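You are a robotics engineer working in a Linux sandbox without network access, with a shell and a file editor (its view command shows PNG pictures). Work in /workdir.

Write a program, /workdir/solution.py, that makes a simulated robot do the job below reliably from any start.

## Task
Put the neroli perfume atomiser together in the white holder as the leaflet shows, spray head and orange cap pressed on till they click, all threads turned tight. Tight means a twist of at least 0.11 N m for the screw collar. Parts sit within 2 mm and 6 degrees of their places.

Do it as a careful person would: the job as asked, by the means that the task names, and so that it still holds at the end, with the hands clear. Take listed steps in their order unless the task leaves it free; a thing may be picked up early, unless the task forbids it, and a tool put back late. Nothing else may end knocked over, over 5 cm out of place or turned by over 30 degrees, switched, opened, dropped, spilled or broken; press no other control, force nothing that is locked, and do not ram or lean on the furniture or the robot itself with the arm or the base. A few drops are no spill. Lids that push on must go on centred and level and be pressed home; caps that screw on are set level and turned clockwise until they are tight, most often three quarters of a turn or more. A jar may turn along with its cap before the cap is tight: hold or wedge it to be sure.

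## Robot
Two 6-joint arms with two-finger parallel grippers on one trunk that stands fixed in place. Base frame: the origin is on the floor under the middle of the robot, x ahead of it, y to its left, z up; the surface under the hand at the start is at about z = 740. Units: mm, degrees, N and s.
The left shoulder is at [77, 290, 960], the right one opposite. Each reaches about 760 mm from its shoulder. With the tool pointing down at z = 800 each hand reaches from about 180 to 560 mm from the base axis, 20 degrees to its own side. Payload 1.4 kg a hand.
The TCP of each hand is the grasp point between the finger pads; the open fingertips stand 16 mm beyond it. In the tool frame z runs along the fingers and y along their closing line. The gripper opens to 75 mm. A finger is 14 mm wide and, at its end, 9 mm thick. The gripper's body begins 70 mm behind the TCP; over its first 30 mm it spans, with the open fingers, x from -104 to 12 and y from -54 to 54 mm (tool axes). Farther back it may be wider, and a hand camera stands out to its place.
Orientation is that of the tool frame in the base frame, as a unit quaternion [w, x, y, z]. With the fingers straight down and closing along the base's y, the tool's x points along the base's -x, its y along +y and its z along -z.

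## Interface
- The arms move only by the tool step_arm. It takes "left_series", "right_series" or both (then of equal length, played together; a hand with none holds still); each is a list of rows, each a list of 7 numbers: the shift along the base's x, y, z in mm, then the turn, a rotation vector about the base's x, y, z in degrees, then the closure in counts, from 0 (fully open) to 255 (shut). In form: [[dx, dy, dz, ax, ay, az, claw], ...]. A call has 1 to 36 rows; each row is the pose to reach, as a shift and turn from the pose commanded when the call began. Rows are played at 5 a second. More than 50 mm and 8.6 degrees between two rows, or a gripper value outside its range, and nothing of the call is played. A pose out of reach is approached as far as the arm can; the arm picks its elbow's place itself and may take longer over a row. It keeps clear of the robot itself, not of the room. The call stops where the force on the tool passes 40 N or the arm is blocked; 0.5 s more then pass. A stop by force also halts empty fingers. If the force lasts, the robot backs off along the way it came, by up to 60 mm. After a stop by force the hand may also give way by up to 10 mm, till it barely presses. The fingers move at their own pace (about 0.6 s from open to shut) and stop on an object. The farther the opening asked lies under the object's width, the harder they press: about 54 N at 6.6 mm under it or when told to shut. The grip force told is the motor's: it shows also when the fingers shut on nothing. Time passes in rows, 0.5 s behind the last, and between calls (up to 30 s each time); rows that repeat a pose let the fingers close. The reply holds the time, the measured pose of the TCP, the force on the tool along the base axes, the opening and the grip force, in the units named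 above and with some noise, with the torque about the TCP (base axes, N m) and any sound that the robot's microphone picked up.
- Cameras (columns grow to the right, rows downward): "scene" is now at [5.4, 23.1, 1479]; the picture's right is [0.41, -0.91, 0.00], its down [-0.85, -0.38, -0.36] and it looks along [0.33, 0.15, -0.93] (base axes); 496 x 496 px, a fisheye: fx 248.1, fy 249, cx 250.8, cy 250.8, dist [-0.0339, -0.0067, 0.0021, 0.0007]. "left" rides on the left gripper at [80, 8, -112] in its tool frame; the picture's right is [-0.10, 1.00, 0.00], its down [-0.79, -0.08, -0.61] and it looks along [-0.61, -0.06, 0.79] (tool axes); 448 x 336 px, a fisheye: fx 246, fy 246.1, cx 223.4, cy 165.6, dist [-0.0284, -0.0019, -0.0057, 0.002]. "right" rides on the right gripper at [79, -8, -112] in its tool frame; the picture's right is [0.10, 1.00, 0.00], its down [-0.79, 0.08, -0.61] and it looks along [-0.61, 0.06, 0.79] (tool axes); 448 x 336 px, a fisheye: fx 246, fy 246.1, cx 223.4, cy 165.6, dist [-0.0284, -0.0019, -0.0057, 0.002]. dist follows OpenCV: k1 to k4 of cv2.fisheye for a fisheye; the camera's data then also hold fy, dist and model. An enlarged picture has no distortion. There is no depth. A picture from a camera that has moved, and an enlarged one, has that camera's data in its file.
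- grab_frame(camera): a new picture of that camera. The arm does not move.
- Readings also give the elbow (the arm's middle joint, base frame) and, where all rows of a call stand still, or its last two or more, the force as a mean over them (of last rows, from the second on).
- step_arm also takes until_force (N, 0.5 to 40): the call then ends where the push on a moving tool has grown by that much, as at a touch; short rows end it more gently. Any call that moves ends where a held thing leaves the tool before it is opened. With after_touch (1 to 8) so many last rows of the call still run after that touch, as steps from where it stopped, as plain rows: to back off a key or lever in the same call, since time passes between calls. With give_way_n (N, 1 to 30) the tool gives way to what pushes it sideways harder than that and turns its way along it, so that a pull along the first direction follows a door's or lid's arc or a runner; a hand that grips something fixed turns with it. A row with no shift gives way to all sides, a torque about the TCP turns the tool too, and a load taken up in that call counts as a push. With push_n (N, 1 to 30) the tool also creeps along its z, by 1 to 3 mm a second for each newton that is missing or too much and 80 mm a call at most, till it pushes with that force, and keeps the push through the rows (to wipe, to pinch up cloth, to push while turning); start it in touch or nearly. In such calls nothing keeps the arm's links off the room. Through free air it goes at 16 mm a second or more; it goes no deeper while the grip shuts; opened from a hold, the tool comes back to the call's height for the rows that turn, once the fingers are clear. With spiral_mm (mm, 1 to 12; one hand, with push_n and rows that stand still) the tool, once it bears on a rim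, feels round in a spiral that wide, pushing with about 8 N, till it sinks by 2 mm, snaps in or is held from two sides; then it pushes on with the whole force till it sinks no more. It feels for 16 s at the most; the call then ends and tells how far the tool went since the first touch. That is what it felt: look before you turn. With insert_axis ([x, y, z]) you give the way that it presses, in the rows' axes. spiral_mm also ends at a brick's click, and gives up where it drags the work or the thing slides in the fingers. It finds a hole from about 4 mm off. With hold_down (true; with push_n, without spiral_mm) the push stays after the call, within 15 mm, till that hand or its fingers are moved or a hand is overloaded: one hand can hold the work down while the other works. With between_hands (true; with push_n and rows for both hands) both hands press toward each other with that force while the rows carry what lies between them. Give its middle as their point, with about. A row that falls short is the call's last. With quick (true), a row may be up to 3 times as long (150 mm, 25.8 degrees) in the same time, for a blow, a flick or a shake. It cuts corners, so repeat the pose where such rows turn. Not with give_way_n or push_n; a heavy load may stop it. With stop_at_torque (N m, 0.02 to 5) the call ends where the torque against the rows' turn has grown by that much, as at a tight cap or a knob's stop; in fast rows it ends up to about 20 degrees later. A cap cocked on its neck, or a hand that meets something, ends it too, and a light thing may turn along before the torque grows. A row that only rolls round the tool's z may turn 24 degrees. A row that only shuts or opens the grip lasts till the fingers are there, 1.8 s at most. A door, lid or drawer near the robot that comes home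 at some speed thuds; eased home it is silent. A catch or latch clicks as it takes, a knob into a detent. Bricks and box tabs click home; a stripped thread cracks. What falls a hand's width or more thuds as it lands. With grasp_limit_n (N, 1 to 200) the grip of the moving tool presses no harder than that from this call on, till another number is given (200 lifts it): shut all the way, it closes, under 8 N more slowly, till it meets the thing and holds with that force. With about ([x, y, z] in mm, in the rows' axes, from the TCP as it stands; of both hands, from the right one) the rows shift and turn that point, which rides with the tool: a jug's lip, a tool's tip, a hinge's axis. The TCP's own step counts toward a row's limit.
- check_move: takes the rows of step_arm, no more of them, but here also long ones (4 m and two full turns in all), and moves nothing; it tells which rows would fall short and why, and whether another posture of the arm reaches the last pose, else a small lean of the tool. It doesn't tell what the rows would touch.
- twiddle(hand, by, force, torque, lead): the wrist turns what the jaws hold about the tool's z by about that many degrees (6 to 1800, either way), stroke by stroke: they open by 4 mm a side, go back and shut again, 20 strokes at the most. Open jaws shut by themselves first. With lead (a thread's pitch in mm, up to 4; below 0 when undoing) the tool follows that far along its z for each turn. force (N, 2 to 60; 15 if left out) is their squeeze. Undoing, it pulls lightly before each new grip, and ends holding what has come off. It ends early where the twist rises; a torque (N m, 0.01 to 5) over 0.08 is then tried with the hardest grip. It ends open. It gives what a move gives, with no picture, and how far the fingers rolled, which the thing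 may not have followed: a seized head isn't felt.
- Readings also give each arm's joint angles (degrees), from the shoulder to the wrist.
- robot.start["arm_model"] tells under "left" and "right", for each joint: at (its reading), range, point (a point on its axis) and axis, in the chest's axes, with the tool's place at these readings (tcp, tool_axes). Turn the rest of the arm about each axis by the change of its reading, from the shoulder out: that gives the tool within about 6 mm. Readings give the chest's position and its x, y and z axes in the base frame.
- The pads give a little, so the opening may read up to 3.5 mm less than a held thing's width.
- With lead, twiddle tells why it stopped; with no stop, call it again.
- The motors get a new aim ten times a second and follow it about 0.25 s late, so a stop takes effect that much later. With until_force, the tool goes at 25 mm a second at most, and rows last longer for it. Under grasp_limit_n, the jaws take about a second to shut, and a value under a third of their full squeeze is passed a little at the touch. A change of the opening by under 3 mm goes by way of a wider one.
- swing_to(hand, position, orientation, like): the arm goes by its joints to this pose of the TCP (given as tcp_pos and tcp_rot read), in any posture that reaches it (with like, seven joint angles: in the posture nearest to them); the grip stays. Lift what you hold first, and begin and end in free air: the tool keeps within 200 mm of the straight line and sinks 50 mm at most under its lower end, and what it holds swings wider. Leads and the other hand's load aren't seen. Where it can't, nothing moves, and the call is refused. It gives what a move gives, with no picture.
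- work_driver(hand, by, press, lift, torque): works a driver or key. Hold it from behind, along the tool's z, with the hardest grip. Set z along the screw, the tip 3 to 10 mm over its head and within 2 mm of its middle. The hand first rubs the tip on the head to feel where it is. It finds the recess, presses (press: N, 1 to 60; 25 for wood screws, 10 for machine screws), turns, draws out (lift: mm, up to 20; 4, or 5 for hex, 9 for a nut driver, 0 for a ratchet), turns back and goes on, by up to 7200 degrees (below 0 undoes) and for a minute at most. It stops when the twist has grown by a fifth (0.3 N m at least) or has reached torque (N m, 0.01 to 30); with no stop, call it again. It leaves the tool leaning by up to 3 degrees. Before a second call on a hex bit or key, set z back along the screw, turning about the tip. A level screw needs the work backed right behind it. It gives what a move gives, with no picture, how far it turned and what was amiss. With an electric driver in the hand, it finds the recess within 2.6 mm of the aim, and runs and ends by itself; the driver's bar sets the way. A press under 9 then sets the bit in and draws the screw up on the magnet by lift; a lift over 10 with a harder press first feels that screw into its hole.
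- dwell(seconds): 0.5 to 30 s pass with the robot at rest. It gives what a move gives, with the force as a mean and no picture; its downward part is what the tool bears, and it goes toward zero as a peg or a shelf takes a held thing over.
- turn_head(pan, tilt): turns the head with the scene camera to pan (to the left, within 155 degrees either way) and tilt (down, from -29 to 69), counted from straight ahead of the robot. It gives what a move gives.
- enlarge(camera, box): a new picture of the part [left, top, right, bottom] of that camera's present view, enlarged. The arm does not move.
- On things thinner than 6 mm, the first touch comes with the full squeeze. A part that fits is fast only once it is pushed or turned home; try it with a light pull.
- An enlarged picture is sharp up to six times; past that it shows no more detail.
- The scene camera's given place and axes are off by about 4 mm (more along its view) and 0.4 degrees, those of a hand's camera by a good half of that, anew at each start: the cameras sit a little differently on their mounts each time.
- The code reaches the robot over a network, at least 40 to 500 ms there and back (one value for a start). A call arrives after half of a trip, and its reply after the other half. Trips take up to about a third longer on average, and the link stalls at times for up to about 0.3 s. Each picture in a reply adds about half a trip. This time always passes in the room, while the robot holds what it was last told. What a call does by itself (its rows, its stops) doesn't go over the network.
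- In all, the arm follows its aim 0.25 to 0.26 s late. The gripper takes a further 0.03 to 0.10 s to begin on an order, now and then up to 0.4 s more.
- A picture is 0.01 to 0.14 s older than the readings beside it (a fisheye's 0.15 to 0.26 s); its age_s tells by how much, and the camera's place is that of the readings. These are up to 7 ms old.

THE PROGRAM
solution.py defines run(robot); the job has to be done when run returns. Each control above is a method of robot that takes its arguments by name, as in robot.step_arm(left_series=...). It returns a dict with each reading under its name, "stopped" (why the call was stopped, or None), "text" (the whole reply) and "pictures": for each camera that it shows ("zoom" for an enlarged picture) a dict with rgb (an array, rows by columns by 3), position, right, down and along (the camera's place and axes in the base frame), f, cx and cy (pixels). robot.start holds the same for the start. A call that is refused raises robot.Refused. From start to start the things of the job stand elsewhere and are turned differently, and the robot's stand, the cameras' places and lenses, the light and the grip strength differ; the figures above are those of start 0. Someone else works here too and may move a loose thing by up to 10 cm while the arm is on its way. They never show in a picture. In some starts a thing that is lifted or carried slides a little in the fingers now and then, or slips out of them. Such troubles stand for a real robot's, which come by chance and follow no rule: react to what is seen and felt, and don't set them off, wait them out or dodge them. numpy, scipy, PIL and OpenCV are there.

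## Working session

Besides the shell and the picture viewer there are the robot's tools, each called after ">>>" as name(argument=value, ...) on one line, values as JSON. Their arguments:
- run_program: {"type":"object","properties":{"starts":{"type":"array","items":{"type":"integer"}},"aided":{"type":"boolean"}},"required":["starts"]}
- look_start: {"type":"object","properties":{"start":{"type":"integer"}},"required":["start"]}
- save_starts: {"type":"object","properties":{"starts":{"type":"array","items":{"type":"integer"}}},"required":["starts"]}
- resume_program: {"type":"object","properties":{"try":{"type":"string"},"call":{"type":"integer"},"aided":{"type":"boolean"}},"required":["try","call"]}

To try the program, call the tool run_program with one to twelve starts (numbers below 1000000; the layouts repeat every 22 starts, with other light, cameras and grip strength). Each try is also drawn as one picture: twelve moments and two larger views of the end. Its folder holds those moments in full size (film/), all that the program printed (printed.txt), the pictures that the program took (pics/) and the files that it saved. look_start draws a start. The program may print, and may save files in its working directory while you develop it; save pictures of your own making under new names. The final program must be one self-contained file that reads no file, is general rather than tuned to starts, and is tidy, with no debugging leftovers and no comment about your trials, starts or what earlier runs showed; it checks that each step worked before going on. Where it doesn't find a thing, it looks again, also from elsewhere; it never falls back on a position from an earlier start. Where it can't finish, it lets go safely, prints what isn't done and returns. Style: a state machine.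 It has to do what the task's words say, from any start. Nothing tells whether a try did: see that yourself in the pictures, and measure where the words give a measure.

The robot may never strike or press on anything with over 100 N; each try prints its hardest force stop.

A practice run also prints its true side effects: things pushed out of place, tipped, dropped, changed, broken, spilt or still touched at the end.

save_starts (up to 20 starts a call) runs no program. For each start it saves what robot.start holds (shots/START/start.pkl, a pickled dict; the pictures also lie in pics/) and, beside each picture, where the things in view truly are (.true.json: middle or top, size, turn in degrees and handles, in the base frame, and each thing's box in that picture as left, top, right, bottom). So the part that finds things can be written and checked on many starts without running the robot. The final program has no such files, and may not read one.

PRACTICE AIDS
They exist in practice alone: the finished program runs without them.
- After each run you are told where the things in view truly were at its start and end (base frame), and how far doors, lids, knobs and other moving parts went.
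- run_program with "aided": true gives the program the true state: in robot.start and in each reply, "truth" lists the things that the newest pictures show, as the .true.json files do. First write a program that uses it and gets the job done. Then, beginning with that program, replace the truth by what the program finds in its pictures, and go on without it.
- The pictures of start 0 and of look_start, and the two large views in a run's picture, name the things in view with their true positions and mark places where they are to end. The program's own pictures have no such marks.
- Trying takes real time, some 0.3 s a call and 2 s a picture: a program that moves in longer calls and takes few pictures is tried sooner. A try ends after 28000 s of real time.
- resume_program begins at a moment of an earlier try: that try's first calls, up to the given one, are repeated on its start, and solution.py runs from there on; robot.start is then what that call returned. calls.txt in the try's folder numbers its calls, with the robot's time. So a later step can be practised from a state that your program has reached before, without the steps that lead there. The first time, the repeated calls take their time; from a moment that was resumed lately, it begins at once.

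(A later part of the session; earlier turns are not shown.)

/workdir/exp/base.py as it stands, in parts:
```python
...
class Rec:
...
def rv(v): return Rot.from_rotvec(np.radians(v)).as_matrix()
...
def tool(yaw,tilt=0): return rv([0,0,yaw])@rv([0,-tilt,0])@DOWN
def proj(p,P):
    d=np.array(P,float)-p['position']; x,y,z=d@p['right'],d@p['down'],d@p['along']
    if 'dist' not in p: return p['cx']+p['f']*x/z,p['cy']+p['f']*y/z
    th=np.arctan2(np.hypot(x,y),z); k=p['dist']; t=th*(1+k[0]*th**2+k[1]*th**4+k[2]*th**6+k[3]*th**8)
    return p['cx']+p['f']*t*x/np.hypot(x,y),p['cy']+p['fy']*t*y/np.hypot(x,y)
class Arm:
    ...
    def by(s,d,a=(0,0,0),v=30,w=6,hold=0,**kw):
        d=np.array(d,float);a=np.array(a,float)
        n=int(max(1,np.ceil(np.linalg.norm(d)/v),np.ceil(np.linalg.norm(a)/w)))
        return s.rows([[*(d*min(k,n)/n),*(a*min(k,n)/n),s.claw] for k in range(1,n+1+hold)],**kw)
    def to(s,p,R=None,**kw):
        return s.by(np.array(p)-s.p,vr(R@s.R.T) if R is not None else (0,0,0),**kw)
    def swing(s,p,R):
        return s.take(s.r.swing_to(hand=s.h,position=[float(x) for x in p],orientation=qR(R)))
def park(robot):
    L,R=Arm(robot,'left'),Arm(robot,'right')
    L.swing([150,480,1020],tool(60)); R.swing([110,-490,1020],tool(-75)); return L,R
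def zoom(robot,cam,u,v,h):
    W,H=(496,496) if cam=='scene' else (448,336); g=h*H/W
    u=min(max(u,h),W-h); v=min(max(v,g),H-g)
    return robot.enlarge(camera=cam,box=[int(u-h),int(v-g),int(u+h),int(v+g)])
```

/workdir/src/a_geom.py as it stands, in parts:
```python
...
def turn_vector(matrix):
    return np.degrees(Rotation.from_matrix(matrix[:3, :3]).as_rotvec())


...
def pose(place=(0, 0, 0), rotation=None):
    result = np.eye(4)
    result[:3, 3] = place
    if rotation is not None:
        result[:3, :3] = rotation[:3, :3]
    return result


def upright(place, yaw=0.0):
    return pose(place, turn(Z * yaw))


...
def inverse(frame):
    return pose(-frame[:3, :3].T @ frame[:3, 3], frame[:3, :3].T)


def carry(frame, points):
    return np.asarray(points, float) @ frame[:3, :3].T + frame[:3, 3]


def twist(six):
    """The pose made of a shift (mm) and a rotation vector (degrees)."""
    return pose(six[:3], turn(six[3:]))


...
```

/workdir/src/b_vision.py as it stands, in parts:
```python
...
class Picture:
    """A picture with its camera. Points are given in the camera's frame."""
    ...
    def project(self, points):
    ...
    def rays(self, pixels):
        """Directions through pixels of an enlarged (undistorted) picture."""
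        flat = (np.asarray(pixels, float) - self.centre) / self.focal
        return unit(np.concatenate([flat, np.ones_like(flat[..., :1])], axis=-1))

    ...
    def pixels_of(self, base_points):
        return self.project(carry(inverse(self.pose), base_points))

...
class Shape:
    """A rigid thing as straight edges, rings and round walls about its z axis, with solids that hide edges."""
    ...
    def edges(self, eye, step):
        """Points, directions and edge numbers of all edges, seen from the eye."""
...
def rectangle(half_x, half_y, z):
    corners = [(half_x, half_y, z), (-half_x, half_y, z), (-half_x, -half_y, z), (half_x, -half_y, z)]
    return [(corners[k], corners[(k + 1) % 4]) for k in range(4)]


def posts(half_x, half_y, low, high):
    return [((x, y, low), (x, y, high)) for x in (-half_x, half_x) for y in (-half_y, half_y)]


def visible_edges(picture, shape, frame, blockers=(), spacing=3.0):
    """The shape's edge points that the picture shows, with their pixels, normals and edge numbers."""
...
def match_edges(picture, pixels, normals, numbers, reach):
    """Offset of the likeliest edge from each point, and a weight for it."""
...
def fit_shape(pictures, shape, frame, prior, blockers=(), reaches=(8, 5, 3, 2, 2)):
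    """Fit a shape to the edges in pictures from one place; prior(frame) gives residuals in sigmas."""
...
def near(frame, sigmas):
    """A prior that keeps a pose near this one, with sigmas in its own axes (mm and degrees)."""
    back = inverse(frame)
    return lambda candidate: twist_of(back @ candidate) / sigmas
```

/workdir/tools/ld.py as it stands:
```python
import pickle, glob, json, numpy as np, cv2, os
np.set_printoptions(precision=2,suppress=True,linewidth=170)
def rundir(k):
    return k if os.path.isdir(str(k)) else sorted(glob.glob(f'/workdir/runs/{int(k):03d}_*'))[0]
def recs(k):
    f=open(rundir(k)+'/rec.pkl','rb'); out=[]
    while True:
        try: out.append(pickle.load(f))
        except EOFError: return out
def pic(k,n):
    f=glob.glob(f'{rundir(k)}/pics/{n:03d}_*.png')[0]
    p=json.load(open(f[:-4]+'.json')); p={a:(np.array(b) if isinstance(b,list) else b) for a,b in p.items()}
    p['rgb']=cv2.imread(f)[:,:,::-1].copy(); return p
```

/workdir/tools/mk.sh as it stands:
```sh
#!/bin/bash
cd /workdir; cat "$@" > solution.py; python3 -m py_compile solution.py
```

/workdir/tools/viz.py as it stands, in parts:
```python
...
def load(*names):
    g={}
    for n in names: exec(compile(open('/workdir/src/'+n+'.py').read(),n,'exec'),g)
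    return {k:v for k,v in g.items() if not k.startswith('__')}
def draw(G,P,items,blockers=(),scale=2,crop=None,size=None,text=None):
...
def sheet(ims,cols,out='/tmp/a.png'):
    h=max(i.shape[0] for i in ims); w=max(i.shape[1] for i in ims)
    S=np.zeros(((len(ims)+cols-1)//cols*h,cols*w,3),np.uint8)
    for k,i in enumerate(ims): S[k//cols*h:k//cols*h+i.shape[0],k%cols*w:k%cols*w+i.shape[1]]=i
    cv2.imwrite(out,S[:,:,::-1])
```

>>> run_program(starts=[0,1,2,4,5,6,7,8,9,10], aided=true)

```text
start 0: the program ran to its end; ended at 26 s after 20 calls; force stops 0; side effects: none; picture: runs/006_start0/film.png
truly, at the start (base frame, mm): neroli flask middle [563.0, 60.0, 780.0], turned 51.0 degrees; spray pump middle [434.0, 204.0, 797.0], turned -115.0 degrees; screw collar middle [414.0, 69.0, 748.0], turned -117.0 degrees; spray head middle [453.0, -268.0, 747.0], turned -108.0 degrees; perfume overcap middle [522.0, -202.0, 761.0], turned -14.0 degrees; pump holder middle [434.0, 204.0, 781.0], turned -115.0 degrees; red lipstick refill middle [436.0, 296.0, 779.0], turned -90.0 degrees; pink lipstick refill middle [484.0, 296.0, 779.0], turned -90.0 degrees; orange lipstick refill middle [436.0, 344.0, 779.0], turned -90.0 degrees; refill holder middle [460.0, 320.0, 754.0], turned -90.0 degrees; purple lipstick refill middle [484.0, 344.0, 779.0], turned -90.0 degrees; cream header sign middle [580.0, 290.0, 795.0], turned -90.0 degrees; slotted sign holder middle [580.0, 290.0, 749.0], turned -90.0 degrees
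truly, at the end (base frame, mm): neroli flask middle [563.0, 60.0, 780.0], turned 51.0 degrees; spray pump middle [434.0, 204.0, 797.0], turned -115.0 degrees; screw collar middle [414.0, 69.0, 748.0], turned -117.0 degrees; spray head middle [453.0, -268.0, 747.0], turned -108.0 degrees; perfume overcap middle [522.0, -202.0, 761.0], turned -14.0 degrees; orange lipstick refill middle [436.0, 344.0, 779.0], turned -90.0 degrees; red lipstick refill middle [436.0, 296.0, 779.0], turned -90.0 degrees; purple lipstick refill middle [484.0, 344.0, 779.0], turned -90.0 degrees; refill holder middle [460.0, 320.0, 754.0], turned -90.0 degrees; black tester stand middle [470.0, 640.0, 753.0], turned -90.0 degrees

start 1: the program ran to its end; ended at 17 s after 20 calls; force stops 0; side effects: none; picture: runs/006_start1/film.png
truly, at the start (base frame, mm): neroli flask middle [421.0, 184.0, 780.0], turned 72.0 degrees; screw collar middle [306.0, -123.0, 748.0], turned -130.0 degrees; spray head middle [391.0, 36.0, 747.0], turned -145.0 degrees; perfume overcap middle [553.0, -36.0, 761.0], turned 123.0 degrees; red lipstick refill middle [436.0, 296.0, 779.0], turned -90.0 degrees; orange lipstick refill middle [436.0, 344.0, 779.0], turned -90.0 degrees; pump holder middle [563.0, 44.0, 781.0], turned -65.0 degrees; pink lipstick refill middle [484.0, 296.0, 779.0], turned -90.0 degrees; refill holder middle [460.0, 320.0, 754.0], turned -90.0 degrees; purple lipstick refill middle [484.0, 344.0, 779.0], turned -90.0 degrees; cream header sign middle [580.0, 290.0, 795.0], turned -90.0 degrees; slotted sign holder middle [580.0, 290.0, 749.0], turned -90.0 degrees
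truly, at the end (base frame, mm): neroli flask middle [421.0, 184.0, 780.0], turned 72.0 degrees; spray pump middle [563.0, 44.0, 797.0], turned -65.0 degrees; screw collar middle [306.0, -123.0, 748.0], turned -130.0 degrees; spray head middle [391.0, 36.0, 747.0], turned -145.0 degrees; perfume overcap middle [553.0, -36.0, 761.0], turned 123.0 degrees; orange lipstick refill middle [436.0, 344.0, 779.0], turned -90.0 degrees; red lipstick refill middle [436.0, 296.0, 779.0], turned -90.0 degrees; purple lipstick refill middle [484.0, 344.0, 779.0], turned -90.0 degrees; refill holder middle [460.0, 320.0, 754.0], turned -90.0 degrees; black tester stand middle [470.0, 640.0, 753.0], turned -90.0 degrees; pink lipstick refill middle [484.0, 296.0, 779.0], turned -90.0 degrees

start 2: the program ran to its end; ended at 16 s after 20 calls; force stops 0; side effects: none; picture: runs/006_start2/film.png
truly, at the start (base frame, mm): neroli flask middle [508.0, -250.0, 780.0], turned 170.0 degrees; screw collar middle [691.0, -45.0, 748.0], turned -154.0 degrees; spray head middle [429.0, -113.0, 747.0], turned 67.0 degrees; perfume overcap middle [393.0, -193.0, 761.0], turned -158.0 degrees; red lipstick refill middle [486.0, 146.0, 779.0], turned -90.0 degrees; orange lipstick refill middle [486.0, 194.0, 779.0], turned -90.0 degrees; pink lipstick refill middle [534.0, 146.0, 779.0], turned -90.0 degrees; refill holder middle [510.0, 170.0, 754.0], turned -90.0 degrees; purple lipstick refill middle [534.0, 194.0, 779.0], turned -90.0 degrees; cream header sign middle [630.0, 140.0, 795.0], turned -90.0 degrees; pump holder middle [604.0, -110.0, 781.0], turned -77.0 degrees; slotted sign holder middle [630.0, 140.0, 749.0], turned -90.0 degrees
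truly, at the end (base frame, mm): neroli flask middle [508.0, -250.0, 780.0], turned 170.0 degrees; screw collar middle [691.0, -45.0, 748.0], turned -154.0 degrees; spray head middle [429.0, -113.0, 747.0], turned 67.0 degrees; perfume overcap middle [393.0, -193.0, 761.0], turned -158.0 degrees

start 4: the program ran to its end; ended at 18 s after 20 calls; force stops 0; side effects: none; picture: runs/006_start4/film.png
truly, at the start (base frame, mm): neroli flask middle [347.0, 127.0, 780.0], turned 113.0 degrees; spray pump middle [468.0, 112.0, 797.0], turned -112.0 degrees; screw collar middle [509.0, -144.0, 748.0], turned 84.0 degrees; spray head middle [551.0, 7.0, 747.0], turned -147.0 degrees; perfume overcap middle [529.0, -45.0, 761.0], turned -160.0 degrees; pump holder middle [468.0, 112.0, 781.0], turned -112.0 degrees; red lipstick refill middle [436.0, 246.0, 779.0], turned -90.0 degrees; orange lipstick refill middle [436.0, 294.0, 779.0], turned -90.0 degrees; pink lipstick refill middle [484.0, 246.0, 779.0], turned -90.0 degrees; refill holder middle [460.0, 270.0, 754.0], turned -90.0 degrees; purple lipstick refill middle [484.0, 294.0, 779.0], turned -90.0 degrees; cream header sign middle [580.0, 240.0, 795.0], turned -90.0 degrees; slotted sign holder middle [580.0, 240.0, 749.0], turned -90.0 degrees
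truly, at the end (base frame, mm): neroli flask middle [347.0, 127.0, 780.0], turned 113.0 degrees; spray pump middle [468.0, 112.0, 797.0], turned -112.0 degrees; screw collar middle [509.0, -144.0, 748.0], turned 84.0 degrees; spray head middle [551.0, 7.0, 747.0], turned -147.0 degrees; perfume overcap middle [529.0, -45.0, 761.0], turned -160.0 degrees; orange lipstick refill middle [436.0, 294.0, 779.0], turned -90.0 degrees; black tester stand middle [470.0, 590.0, 753.0], turned -90.0 degrees; red lipstick refill middle [436.0, 246.0, 779.0], turned -90.0 degrees; refill holder middle [460.0, 270.0, 754.0], turned -90.0 degrees

start 5: the program ran to its end; ended at 24 s after 20 calls; force stops 0; side effects: none; picture: runs/006_start5/film.png
truly, at the start (base frame, mm): neroli flask middle [452.0, -321.0, 780.0], turned 135.0 degrees; spray pump middle [559.0, -286.0, 797.0], turned -159.0 degrees; screw collar middle [324.0, -201.0, 748.0], turned -146.0 degrees; spray head middle [497.0, -406.0, 747.0], turned -167.0 degrees; perfume overcap middle [422.0, -438.0, 761.0], turned 30.0 degrees; red lipstick refill middle [553.0, -64.0, 779.0], turned -135.0 degrees; pump holder middle [559.0, -286.0, 781.0], turned -159.0 degrees; orange lipstick refill middle [587.0, -30.0, 779.0], turned -135.0 degrees; pink lipstick refill middle [587.0, -98.0, 779.0], turned -135.0 degrees; refill holder middle [587.0, -64.0, 754.0], turned -135.0 degrees; leaflet middle [645.0, -503.0, 873.0], turned -128.0 degrees; purple lipstick refill middle [621.0, -64.0, 779.0], turned -135.0 degrees; cream header sign middle [651.0, -170.0, 795.0], turned -135.0 degrees
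truly, at the end (base frame, mm): neroli flask middle [452.0, -321.0, 780.0], turned 135.0 degrees; spray pump middle [559.0, -286.0, 797.0], turned -159.0 degrees; screw collar middle [324.0, -201.0, 748.0], turned -146.0 degrees; spray head middle [497.0, -406.0, 747.0], turned -167.0 degrees; perfume overcap middle [422.0, -438.0, 761.0], turned 30.0 degrees; supply carton middle [163.0, -778.0, 785.0], turned -131.0 degrees

start 6: the program ran to its end; ended at 20 s after 20 calls; force stops 0; side effects: none; picture: runs/006_start6/film.png
truly, at the start (base frame, mm): neroli flask middle [454.0, -268.0, 780.0], turned -126.0 degrees; spray pump middle [572.0, -272.0, 797.0], turned -146.0 degrees; screw collar middle [417.0, -222.0, 748.0], turned -5.0 degrees; spray head middle [319.0, -222.0, 747.0], turned 121.0 degrees; perfume overcap middle [306.0, -455.0, 761.0], turned 60.0 degrees; pump holder middle [572.0, -272.0, 781.0], turned -146.0 degrees; red lipstick refill middle [624.0, -134.0, 779.0], turned -135.0 degrees; orange lipstick refill middle [658.0, -100.0, 779.0], turned -135.0 degrees; leaflet middle [674.0, -496.0, 873.0], turned -133.0 degrees
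truly, at the end (base frame, mm): neroli flask middle [454.0, -268.0, 780.0], turned -126.0 degrees; spray pump middle [572.0, -272.0, 797.0], turned -146.0 degrees; screw collar middle [417.0, -222.0, 748.0], turned -5.0 degrees; spray head middle [319.0, -222.0, 747.0], turned 121.0 degrees; perfume overcap middle [306.0, -455.0, 761.0], turned 60.0 degrees; supply carton middle [233.0, -849.0, 785.0], turned -131.0 degrees

start 7: the program ran to its end; ended at 17 s after 20 calls; force stops 0; side effects: none; picture: runs/006_start7/film.png
truly, at the start (base frame, mm): neroli flask middle [505.0, -353.0, 780.0], turned 6.0 degrees; screw collar middle [391.0, -218.0, 748.0], turned 80.0 degrees; spray head middle [294.0, -433.0, 747.0], turned 177.0 degrees; perfume overcap middle [387.0, -543.0, 761.0], turned -9.0 degrees; pump holder middle [547.0, -223.0, 781.0], turned -142.0 degrees; red lipstick refill middle [588.0, -99.0, 779.0], turned -135.0 degrees; orange lipstick refill middle [622.0, -65.0, 779.0], turned -135.0 degrees; pink lipstick refill middle [622.0, -133.0, 779.0], turned -135.0 degrees; refill holder middle [622.0, -99.0, 754.0], turned -135.0 degrees; purple lipstick refill middle [656.0, -99.0, 779.0], turned -135.0 degrees
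truly, at the end (base frame, mm): neroli flask middle [505.0, -353.0, 780.0], turned 6.0 degrees; screw collar middle [391.0, -218.0, 748.0], turned 80.0 degrees; spray head middle [294.0, -433.0, 747.0], turned 177.0 degrees; perfume overcap middle [387.0, -543.0, 761.0], turned -9.0 degrees; supply carton middle [198.0, -813.0, 785.0], turned -131.0 degrees

start 8: the program ran to its end; ended at 16 s after 20 calls; force stops 0; side effects: none; picture: runs/006_start8/film.png
truly, at the start (base frame, mm): neroli flask middle [419.0, -185.0, 780.0], turned -133.0 degrees; spray pump middle [551.0, -310.0, 797.0], turned -144.0 degrees; screw collar middle [451.0, -433.0, 748.0], turned 5.0 degrees; spray head middle [392.0, -476.0, 747.0], turned 166.0 degrees; perfume overcap middle [371.0, -286.0, 761.0], turned -78.0 degrees; pump holder middle [551.0, -310.0, 781.0], turned -144.0 degrees; red lipstick refill middle [588.0, -99.0, 779.0], turned -135.0 degrees; leaflet middle [664.0, -452.0, 873.0], turned -139.0 degrees; orange lipstick refill middle [622.0, -65.0, 779.0], turned -135.0 degrees; pink lipstick refill middle [622.0, -133.0, 779.0], turned -135.0 degrees; refill holder middle [622.0, -99.0, 754.0], turned -135.0 degrees; supply carton middle [198.0, -813.0, 785.0], turned -131.0 degrees; purple lipstick refill middle [656.0, -99.0, 779.0], turned -135.0 degrees
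truly, at the end (base frame, mm): neroli flask middle [419.0, -185.0, 780.0], turned -133.0 degrees; spray pump middle [551.0, -310.0, 797.0], turned -144.0 degrees; screw collar middle [451.0, -433.0, 748.0], turned 5.0 degrees; spray head middle [392.0, -476.0, 747.0], turned 166.0 degrees; perfume overcap middle [371.0, -286.0, 761.0], turned -78.0 degrees; supply carton middle [198.0, -813.0, 785.0], turned -131.0 degrees

start 9: the program ran to its end; ended at 18 s after 20 calls; force stops 0; side effects: none; picture: runs/006_start9/film.png
truly, at the start (base frame, mm): neroli flask middle [567.0, -279.0, 780.0], turned -76.0 degrees; screw collar middle [500.0, -425.0, 748.0], turned 45.0 degrees; spray head middle [332.0, -253.0, 747.0], turned -12.0 degrees; perfume overcap middle [416.0, -237.0, 761.0], turned 103.0 degrees; pump holder middle [507.0, -187.0, 781.0], turned -132.0 degrees; red lipstick refill middle [588.0, -99.0, 779.0], turned -135.0 degrees; orange lipstick refill middle [622.0, -65.0, 779.0], turned -135.0 degrees; pink lipstick refill middle [622.0, -133.0, 779.0], turned -135.0 degrees; refill holder middle [622.0, -99.0, 754.0], turned -135.0 degrees; purple lipstick refill middle [656.0, -99.0, 779.0], turned -135.0 degrees; cream header sign middle [686.0, -205.0, 795.0], turned -135.0 degrees
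truly, at the end (base frame, mm): neroli flask middle [567.0, -279.0, 780.0], turned -76.0 degrees; spray pump middle [507.0, -187.0, 797.0], turned -132.0 degrees; screw collar middle [500.0, -425.0, 748.0], turned 45.0 degrees; spray head middle [332.0, -253.0, 747.0], turned -12.0 degrees; perfume overcap middle [416.0, -237.0, 761.0], turned 103.0 degrees; supply carton middle [198.0, -813.0, 785.0], turned -131.0 degrees

start 10: the program ran to its end; ended at 17 s after 20 calls; force stops 0; side effects: none; picture: runs/006_start10/film.png
truly, at the start (base frame, mm): neroli flask middle [389.0, -157.0, 780.0], turned 65.0 degrees; spray pump middle [507.0, -256.0, 797.0], turned -170.0 degrees; screw collar middle [442.0, -362.0, 748.0], turned -27.0 degrees; spray head middle [358.0, -240.0, 747.0], turned 53.0 degrees; perfume overcap middle [340.0, -556.0, 761.0], turned 86.0 degrees; pump holder middle [507.0, -256.0, 781.0], turned -170.0 degrees; red lipstick refill middle [588.0, -99.0, 779.0], turned -135.0 degrees; orange lipstick refill middle [622.0, -65.0, 779.0], turned -135.0 degrees; pink lipstick refill middle [622.0, -133.0, 779.0], turned -135.0 degrees; refill holder middle [622.0, -99.0, 754.0], turned -135.0 degrees; leaflet middle [590.0, -582.0, 873.0], turned -149.0 degrees; purple lipstick refill middle [656.0, -99.0, 779.0], turned -135.0 degrees
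truly, at the end (base frame, mm): neroli flask middle [389.0, -157.0, 780.0], turned 65.0 degrees; spray pump middle [507.0, -256.0, 797.0], turned -170.0 degrees; screw collar middle [442.0, -362.0, 748.0], turned -27.0 degrees; spray head middle [358.0, -240.0, 747.0], turned 53.0 degrees; perfume overcap middle [340.0, -556.0, 761.0], turned 86.0 degrees; supply carton middle [198.0, -813.0, 785.0], turned -131.0 degrees
```

```bash
cd /workdir
cat > tools/cal.py <<'E'
# joint fit of shape dimensions and per-picture poses
from ld import *; from viz import *
G=load('a_geom','b_vision'); globals().update(G)
def caldims(make,d0,free,obs,iters=(3,2,2,2),verbose=True):
    """obs: list of [picture, frame, blockers, prior or None]"""
    d=np.array(d0,float)
    for reach in iters:
        data=[]
        for o in obs:
            P,fr,bl=o[:3]
            sh=make(d); eye=inverse(fr)[:3,3]; step=3*np.linalg.norm(eye)/P.focal[0]
            pts,pix,nr,num=visible_edges(P,sh,fr,bl); off,w=match_edges(P,pix,nr,num,reach)
            allp,_,alln=sh.edges(eye,step)
            J=[]
            for k in free:
                dd=d.copy(); dd[k]+=1e-4; p2,_,n2=make(dd).edges(eye,step)
                idx=[np.argmin(((allp-p)**2).sum(1)) for p in pts]
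                if len(p2)!=len(allp): dd[k]-=2e-4; p2,_,n2=make(dd).edges(eye,step); J.append(-(p2[idx]-pts)/1e-4)
                else: J.append((p2[idx]-pts)/1e-4)
            data.append((P,fr,pts,np.array(J),pix+nr*off[:,None],nr,w,o[3] if len(o)>3 else None))
        nf=len(free)
        def res(x):
            out=[]
            for i,(P,fr,pts,J,tg,nr,w,pr) in enumerate(data):
                f=fr@twist(x[nf+6*i:nf+6*i+6]); q=pts+np.tensordot(x[:nf],J,1)
                out.append(np.sqrt(w)*((P.project(carry(f,q))-tg)*nr).sum(1))
                out.append(x[nf+6*i:nf+6*i+6]*1e-2)
                if pr: out.append(pr(f)*.3)
            out.append(x[:nf]*.1)
            return np.concatenate(out)
        s=least_squares(res,np.zeros(nf+6*len(obs)),loss='cauchy',f_scale=.25*reach,max_nfev=15)
        d[free]+=s.x[:nf]
        for i,o in enumerate(obs): o[1]=o[1]@twist(s.x[nf+6*i:nf+6*i+6])
        if verbose: print(reach,d,np.median(np.abs(s.fun)))
    return d
def pnp(P,obj,px):
    K=np.array([[P.focal[0],0,P.centre[0]],[0,P.focal[1],P.centre[1]],[0,0,1]])
    ok,r,t=cv2.solvePnP(np.array(obj,float),np.array(px,float),K,None,flags=cv2.SOLVEPNP_SQPNP)
    return pose(t.ravel(),cv2.Rodrigues(r)[0])
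E
tools/py - <<'E'
from cal import *
def holder(d):
    a,b,h,pa,pb,c=d
    return Shape(lines=rectangle(a,b,0)+rectangle(pa,pb,0)+posts(a,b,-h,0)+rectangle(a,b,-h),boxes=[((-a,-b,-h),(a,b,0))])
d0=[42,34,26,23.7,17,1]
P0=Picture(pic(3,9)); f0=inverse(P0.pose)@upright([470,29,766],-90)
P1=Picture(pic(5,95)); f1=pnp(P1,[(42,-34,0),(42,34,0),(-42,34,0),(42,-34,-26)],[(262,57),(90,211),(272,354),(259,24)])
P2=Picture(pic(5,102)); f2=pnp(P2,[(42,-34,0),(42,34,0),(-42,34,0),(42,-34,-26)],[(271,122),(96,217),(275,303),(270,38)])
obs=[[P,fit_shape([P],holder(d0),f,near(f,np.array([20,20,20,5,5,5]))).frame,()] for P,f in [(P0,f0),(P1,f1),(P2,f2)]]
d=caldims(holder,d0,[1,2,3,4],obs)
for P,f,_ in obs:
    w=P.pose@f; print(w[:3,3],turn_vector(w@upright([0,0,0],135)))
sheet([draw(G,P,[(holder(d),f)],crop=20,size=600) for P,f,_ in obs],3)
E
```

```text
3 [42.   34.21 26.92 24.28 17.38  1.  ] 0.2048814251047342
2 [42.   34.16 27.22 24.37 17.39  1.  ] 0.15590031606326876
2 [42.   34.15 27.31 24.44 17.37  1.  ] 0.15001868467069132
2 [42.   34.12 27.38 24.48 17.36  1.  ] 0.1669933250707714
[470.9   29.37 764.77] [-0.22 -0.13 45.  ]
[ 419.53 -316.56  766.48] [-0.97  0.46 -1.07]
[ 421.36 -314.99  765.38] [-0.4   0.61 -1.23]
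```

View /tmp/a.png

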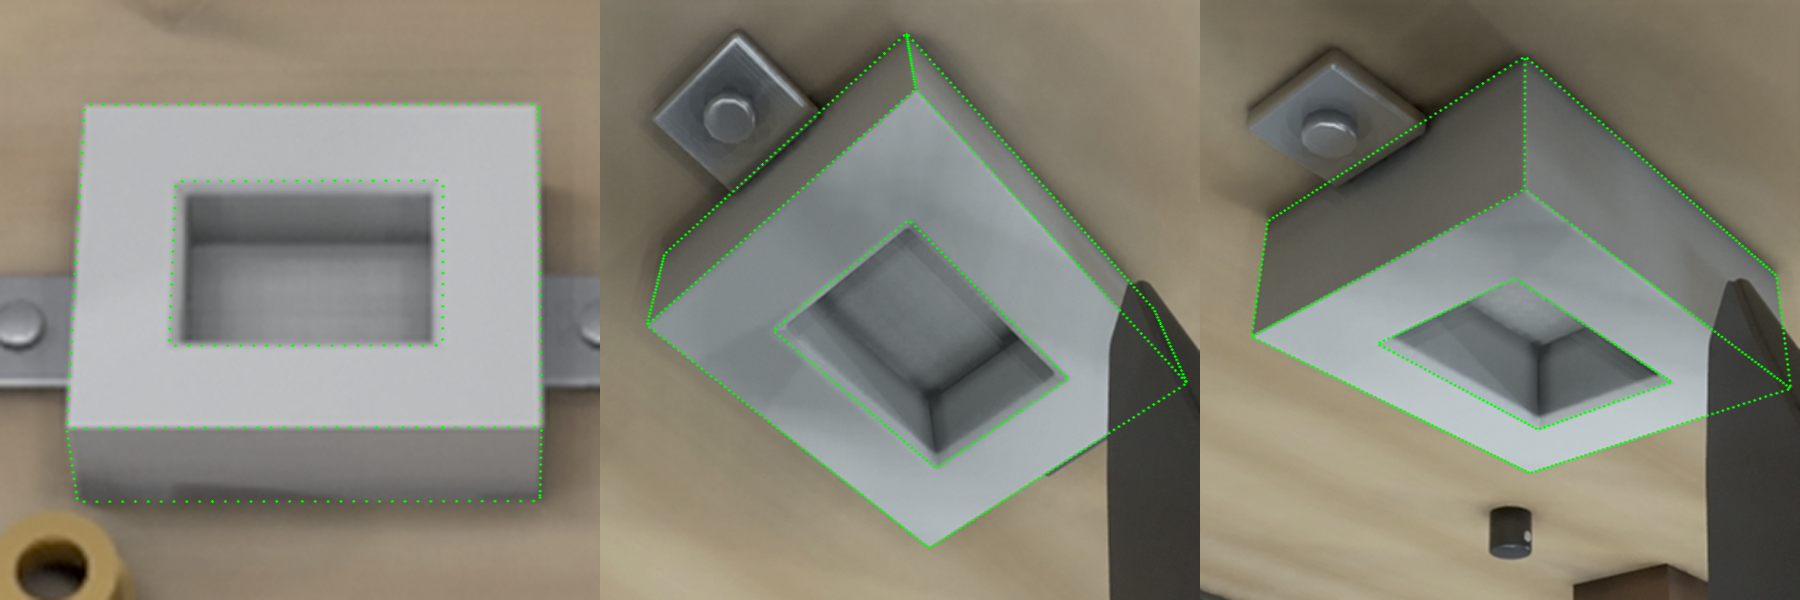

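```bash
cd /workdir; tools/py - <<'E'
from cal import *
ims=[]
for name in ['neroli flask','spray pump','screw collar','spray head','perfume overcap']:
  for s in [0,1,2,4,5,6,7,8,9,10]:
    k=f'runs/006_start{s}'
    r=[r for r in recs(k) if r['tag']==name and r['name']=='enlarge'][0]
    n=r['n']; f=sorted(glob.glob(k+'/pics/*zoom.png'))
    i=[x['n'] for x in recs(k) if x['name']=='enlarge'].index(n)
    P=Picture(pic(k,int(os.path.basename(f[i])[:3])))
    t=[t for rr in recs(k) for t in rr['r'].get('truth',[]) if t['name']==name][0]
    u,v=P.pixels_of(t['centre']).astype(int)
    ims.append(cv2.resize(P.rgb[max(v-90,0):v+90,max(u-90,0):u+90].astype(np.uint8),(180,180)))
sheet(ims,10); print(P.focal, f)
E
```

```text
[1636.5 1636.5] ['runs/006_start10/pics/001_zoom.png', 'runs/006_start10/pics/002_zoom.png', 'runs/006_start10/pics/007_zoom.png', 'runs/006_start10/pics/009_zoom.png', 'runs/006_start10/pics/011_zoom.png', 'runs/006_start10/pics/013_zoom.png', 'runs/006_start10/pics/016_zoom.png', 'runs/006_start10/pics/018_zoom.png', 'runs/006_start10/pics/020_zoom.png', 'runs/006_start10/pics/023_zoom.png']
```

View /tmp/a.png

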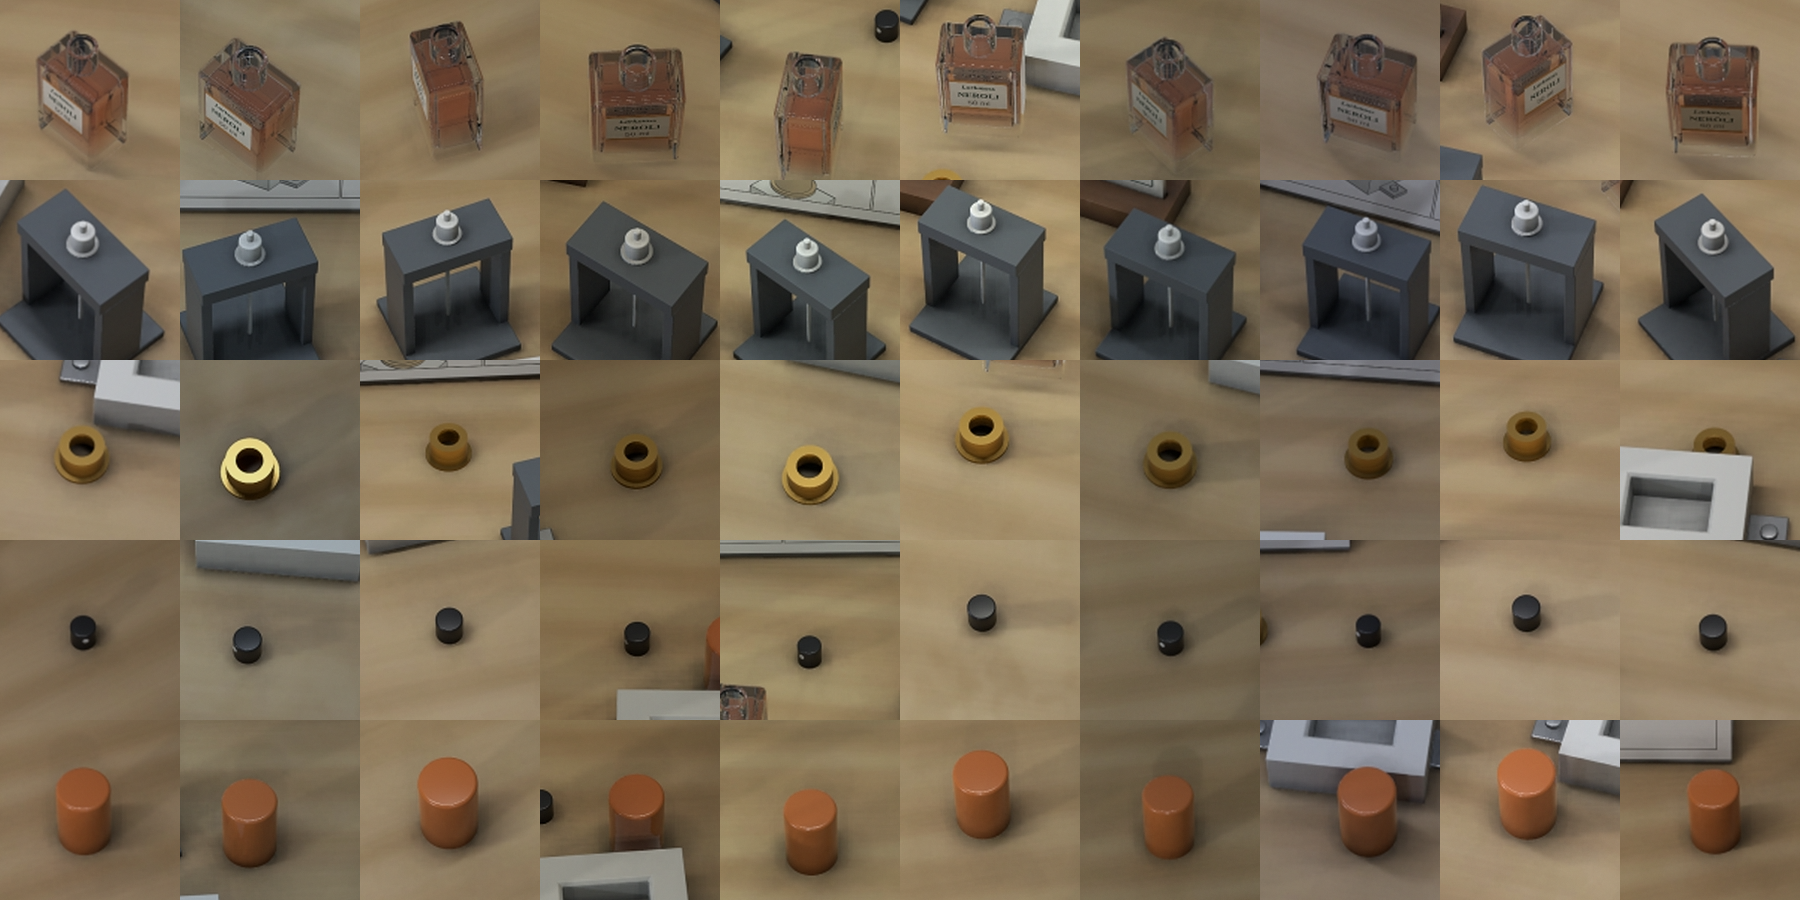

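```bash
cd /workdir; cat >> tools/ld.py <<'E'
def pics(k):
    """records with pictures, each with 'pic' (dict with rgb) attached, by order"""
    fs=[f for f in sorted(glob.glob(rundir(k)+'/pics/*.png'),key=lambda f:int(os.path.basename(f).split('_')[0])) if not os.path.basename(f).startswith('000')]
    out=[r for r in recs(k) if r['name'] in('enlarge','grab_frame')]
    for r,f in zip(out,fs): r['file']=f
    return out
def picof(r):
    p=dict(list(r['r']['pictures'].values())[0]); p['rgb']=cv2.imread(r['file'])[:,:,::-1].copy(); return p
E
tools/py - <<'E'
from cal import *
def cap(d):
    r,h,c=d; return Shape(rings=[(0,r),(h-c*.3,r-c*.3)],walls=[(0,h-c,r)],drums=[(0,h-c*.3,r-c*.3),(0,h-c,r)])
def collar(d):
    R,t,r,h,b=d; return Shape(rings=[(0,R),(t,R),(h,r),(h,b)],walls=[(t,h,r)],drums=[(0,t,R),(0,h,r)])
def pump(d):
    R,t,r,h,s,H=d; return Shape(rings=[(t*.5,R),(t,r),(h-.2,r-.2),(H-.2,s-.15)],walls=[(t,h-.6,r),(h,H-.5,s)],drums=[(t*.5-.1,t*.5,R),(0,h-.2,r-.2),(0,H-.2,s-.15)])
def init(P,sh,base,px,zc):
    f=inverse(P.pose)@upright(base); c=carry(f,[0,0,zc]); f[:3,3]+=P.rays(px)*np.linalg.norm(c)-c
    return fit_shape([P],sh,f,near(f,np.array([20,20,20,2,2,.1]))).frame
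ims=[]
for make,d0,free,base,zc,L in [(cap,[15,43,1.5],[1],[516,-464,740],21,[(130,(212,228)),(137,(216,224))]),
   (collar,[14,1.5,12,15.5,6.5],[1,2,3,4],[286,-346,740],8,[(123,(216,220))]),
   (cap,[7,14,.8],[1],[573,-306,740],7,[(144,(231,220)),(151,(220,222))]),
   (pump,[8,1.2,6,13,2,19],[2,3,4,5],[537,-181,822],9,[(157,(236,240)),(164,(222,255))])]:
    obs=[]
    for n,px in L:
        P=Picture(pic(5,n)); f=init(P,make(d0),base,px,zc); obs.append([P,f,(),near(inverse(P.pose)@upright(base),np.array([30,30,30,1,1,.1]))])
    d=caldims(make,d0,free,obs,verbose=False); print(make.__name__,d)
    for P,f,*_ in obs:
        w=P.pose@f; print('  ',w[:3,3]-base,turn_vector(w)); ims.append(draw(G,P,[(make(d),f)],crop=15,size=400))
sheet(ims,4)
E
```

```text
cap [15.   43.33  1.5 ]
   [-2.13 -3.95 -1.3 ] [-1.29  0.82  0.  ]
   [ 1.6  -3.7  -2.88] [-1.16 -1.91 -0.  ]
collar [14.   -0.   11.25 14.67  6.3 ]
   [-4.7  -1.61  4.36] [-1.14  0.56 -0.  ]
cap [ 7.   13.64  0.8 ]
   [-4.68  1.18  2.69] [-0.86  0.68 -0.  ]
   [-1.76 -1.43 -0.41] [-0.59 -0.41  0.  ]
pump [ 8.    1.2   6.01 13.18  1.94 19.49]
   [-3.79  1.39  2.13] [ 0.63 -3.51  0.  ]
   [-1.14 -0.25 -0.73] [ 0.59 -1.38  0.  ]
```

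View /tmp/a.png

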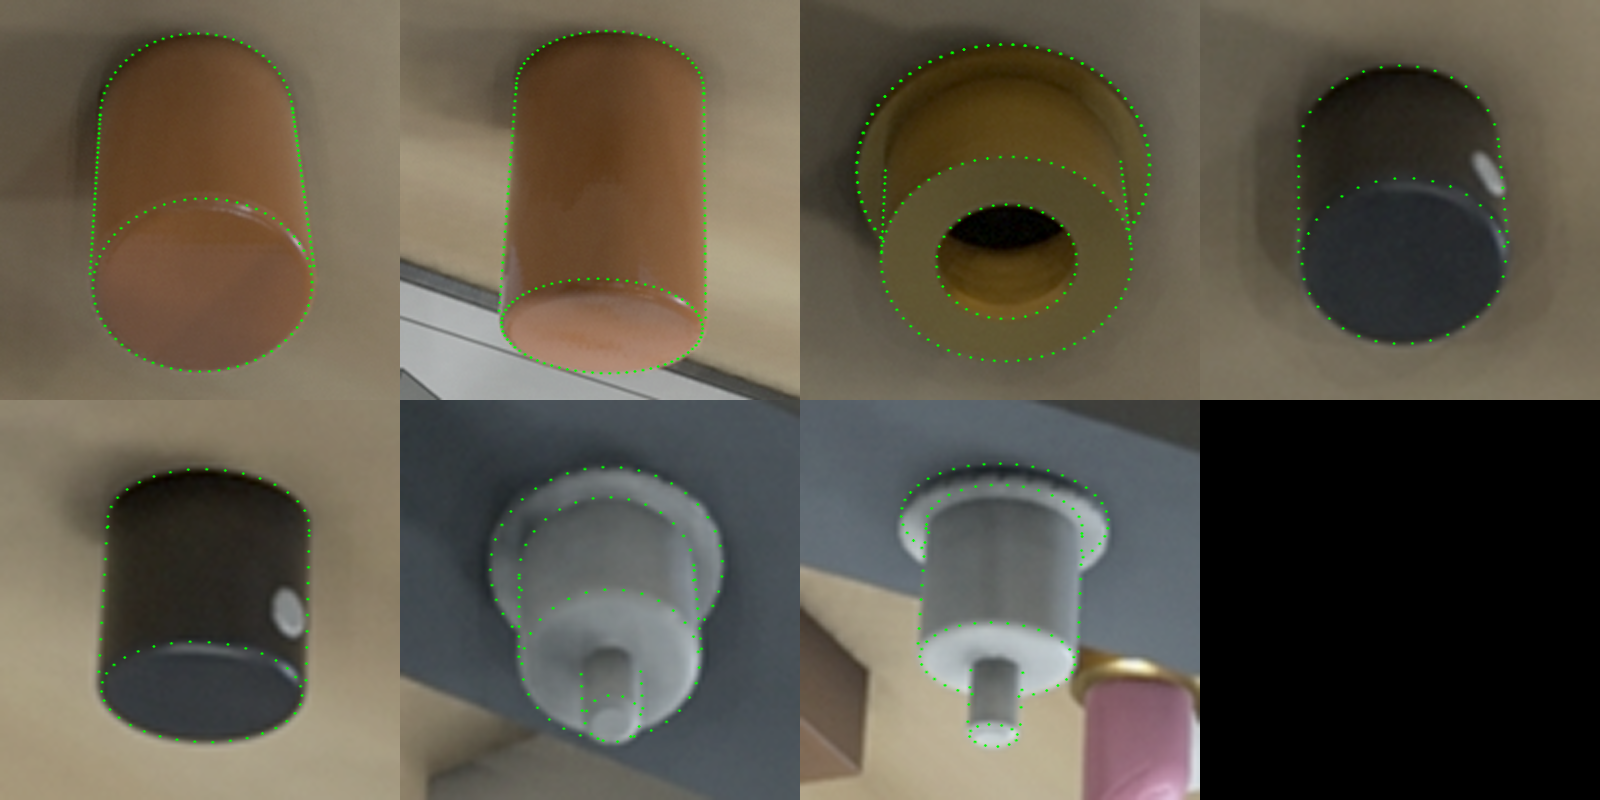

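```bash
cd /workdir
cat > exp/e3.py <<'E'
def run(robot):
    robot=Rec(robot)
    L,R=park(robot)
    robot.turn_head(pan=4,tilt=58)
    robot.tag='scene'; zoom(robot,'scene',250,250,40)
    H=np.array([471,29,767.])
    rng=np.random.default_rng(1)
    for A,sy in ((L,1),(R,-1)):
        rad=np.degrees(np.arctan2(H[1]-300*sy,H[0]-60))
        A.swing([330,120*sy,930],tool(rad,10))
        for yaw,tilt,dist,off in [(0,15,290,0),(0,15,290,.01),(0,25,300,0),(0,5,300,-.2),(-35,15,290,0),(-65,15,290,.1),(-35,15,290,0),(0,15,290,0),(35,15,290,0),(65,15,290,.1),(35,15,290,0),(0,15,290,0),(0,15,400,-.1),(0,25,420,-.2),(0,12,260,.25)]:
            Rt=tool(rad+yaw,tilt)
            cam=np.array([79,8*sy,-112.]); look=np.array([-.45+off,-.05*sy,.89]); look/=np.linalg.norm(look)
            p=H-Rt@(cam+look*dist)
            if off==.01: A.by([0,0,30],[8,8,8])
            A.to(p,Rt,hold=1)
            robot.tag='holder '+A.h
            pic=robot.grab_frame(camera=A.h)['pictures'][A.h]
            u,v=proj(pic,H)
            zoom(robot,A.h,u,v,246*68/dist)
        if sy==1: A.to([330,120,930]); A.swing([150,480,1020],tool(60))
    robot.tag='gripper'
    R.to([330,-120,950]); R.swing([330,-150,1000],tool(0))
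    for claw in (0,100,180,255):
        R.claw=claw; R.by([0,0,0],hold=3)
        robot.enlarge(camera='right',box=[110,90,320,300]); robot.enlarge(camera='right',box=[178,120,258,200])
    R.claw=0
    robot.turn_head(pan=-20,tilt=52)
    R.swing([380,-120,1000],tool(90,45)); zoom(robot,'scene',250,250,90)
    R.swing([380,-120,1000],tool(90,45)@rv([0,0,90])); zoom(robot,'scene',250,250,90)
    R.swing([400,-60,1000],rv([90,0,0])@tool(0,0)); zoom(robot,'scene',250,250,90)
E
tools/mk.sh exp/base.py exp/e3.py
```

```text
(no output)
```

>>> run_program(starts=[0])

```text
start 0: the program ran to its end; ended at 153 s after 121 calls; force stops 0; side effects: none; picture: runs/007_start0/film.png
truly, at the start (base frame, mm): neroli flask middle [563.0, 60.0, 780.0], turned 51.0 degrees; spray pump middle [434.0, 204.0, 797.0], turned -115.0 degrees; screw collar middle [414.0, 69.0, 748.0], turned -117.0 degrees; spray head middle [453.0, -268.0, 747.0], turned -108.0 degrees; perfume overcap middle [522.0, -202.0, 761.0], turned -14.0 degrees; pump holder middle [434.0, 204.0, 781.0], turned -115.0 degrees; red lipstick refill middle [436.0, 296.0, 779.0], turned -90.0 degrees; pink lipstick refill middle [484.0, 296.0, 779.0], turned -90.0 degrees; orange lipstick refill middle [436.0, 344.0, 779.0], turned -90.0 degrees; refill holder middle [460.0, 320.0, 754.0], turned -90.0 degrees; purple lipstick refill middle [484.0, 344.0, 779.0], turned -90.0 degrees; cream header sign middle [580.0, 290.0, 795.0], turned -90.0 degrees; slotted sign holder middle [580.0, 290.0, 749.0], turned -90.0 degrees
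truly, at the end (base frame, mm): neroli flask middle [563.0, 60.0, 780.0], turned 51.0 degrees; spray pump middle [434.0, 204.0, 797.0], turned -115.0 degrees; screw collar middle [414.0, 69.0, 748.0], turned -117.0 degrees; spray head middle [453.0, -268.0, 747.0], turned -108.0 degrees; perfume overcap middle [522.0, -202.0, 761.0], turned -14.0 degrees; pump holder middle [434.0, 204.0, 781.0], turned -115.0 degrees; orange lipstick refill middle [436.0, 344.0, 779.0], turned -90.0 degrees; red lipstick refill middle [436.0, 296.0, 779.0], turned -90.0 degrees; leaflet middle [793.0, 15.0, 873.0], turned -100.0 degrees; pink lipstick refill middle [484.0, 296.0, 779.0], turned -90.0 degrees; purple lipstick refill middle [484.0, 344.0, 779.0], turned -90.0 degrees; refill holder middle [460.0, 320.0, 754.0], turned -90.0 degrees; cream header sign middle [580.0, 290.0, 795.0], turned -90.0 degrees; black tester stand middle [470.0, 640.0, 753.0], turned -90.0 degrees
```

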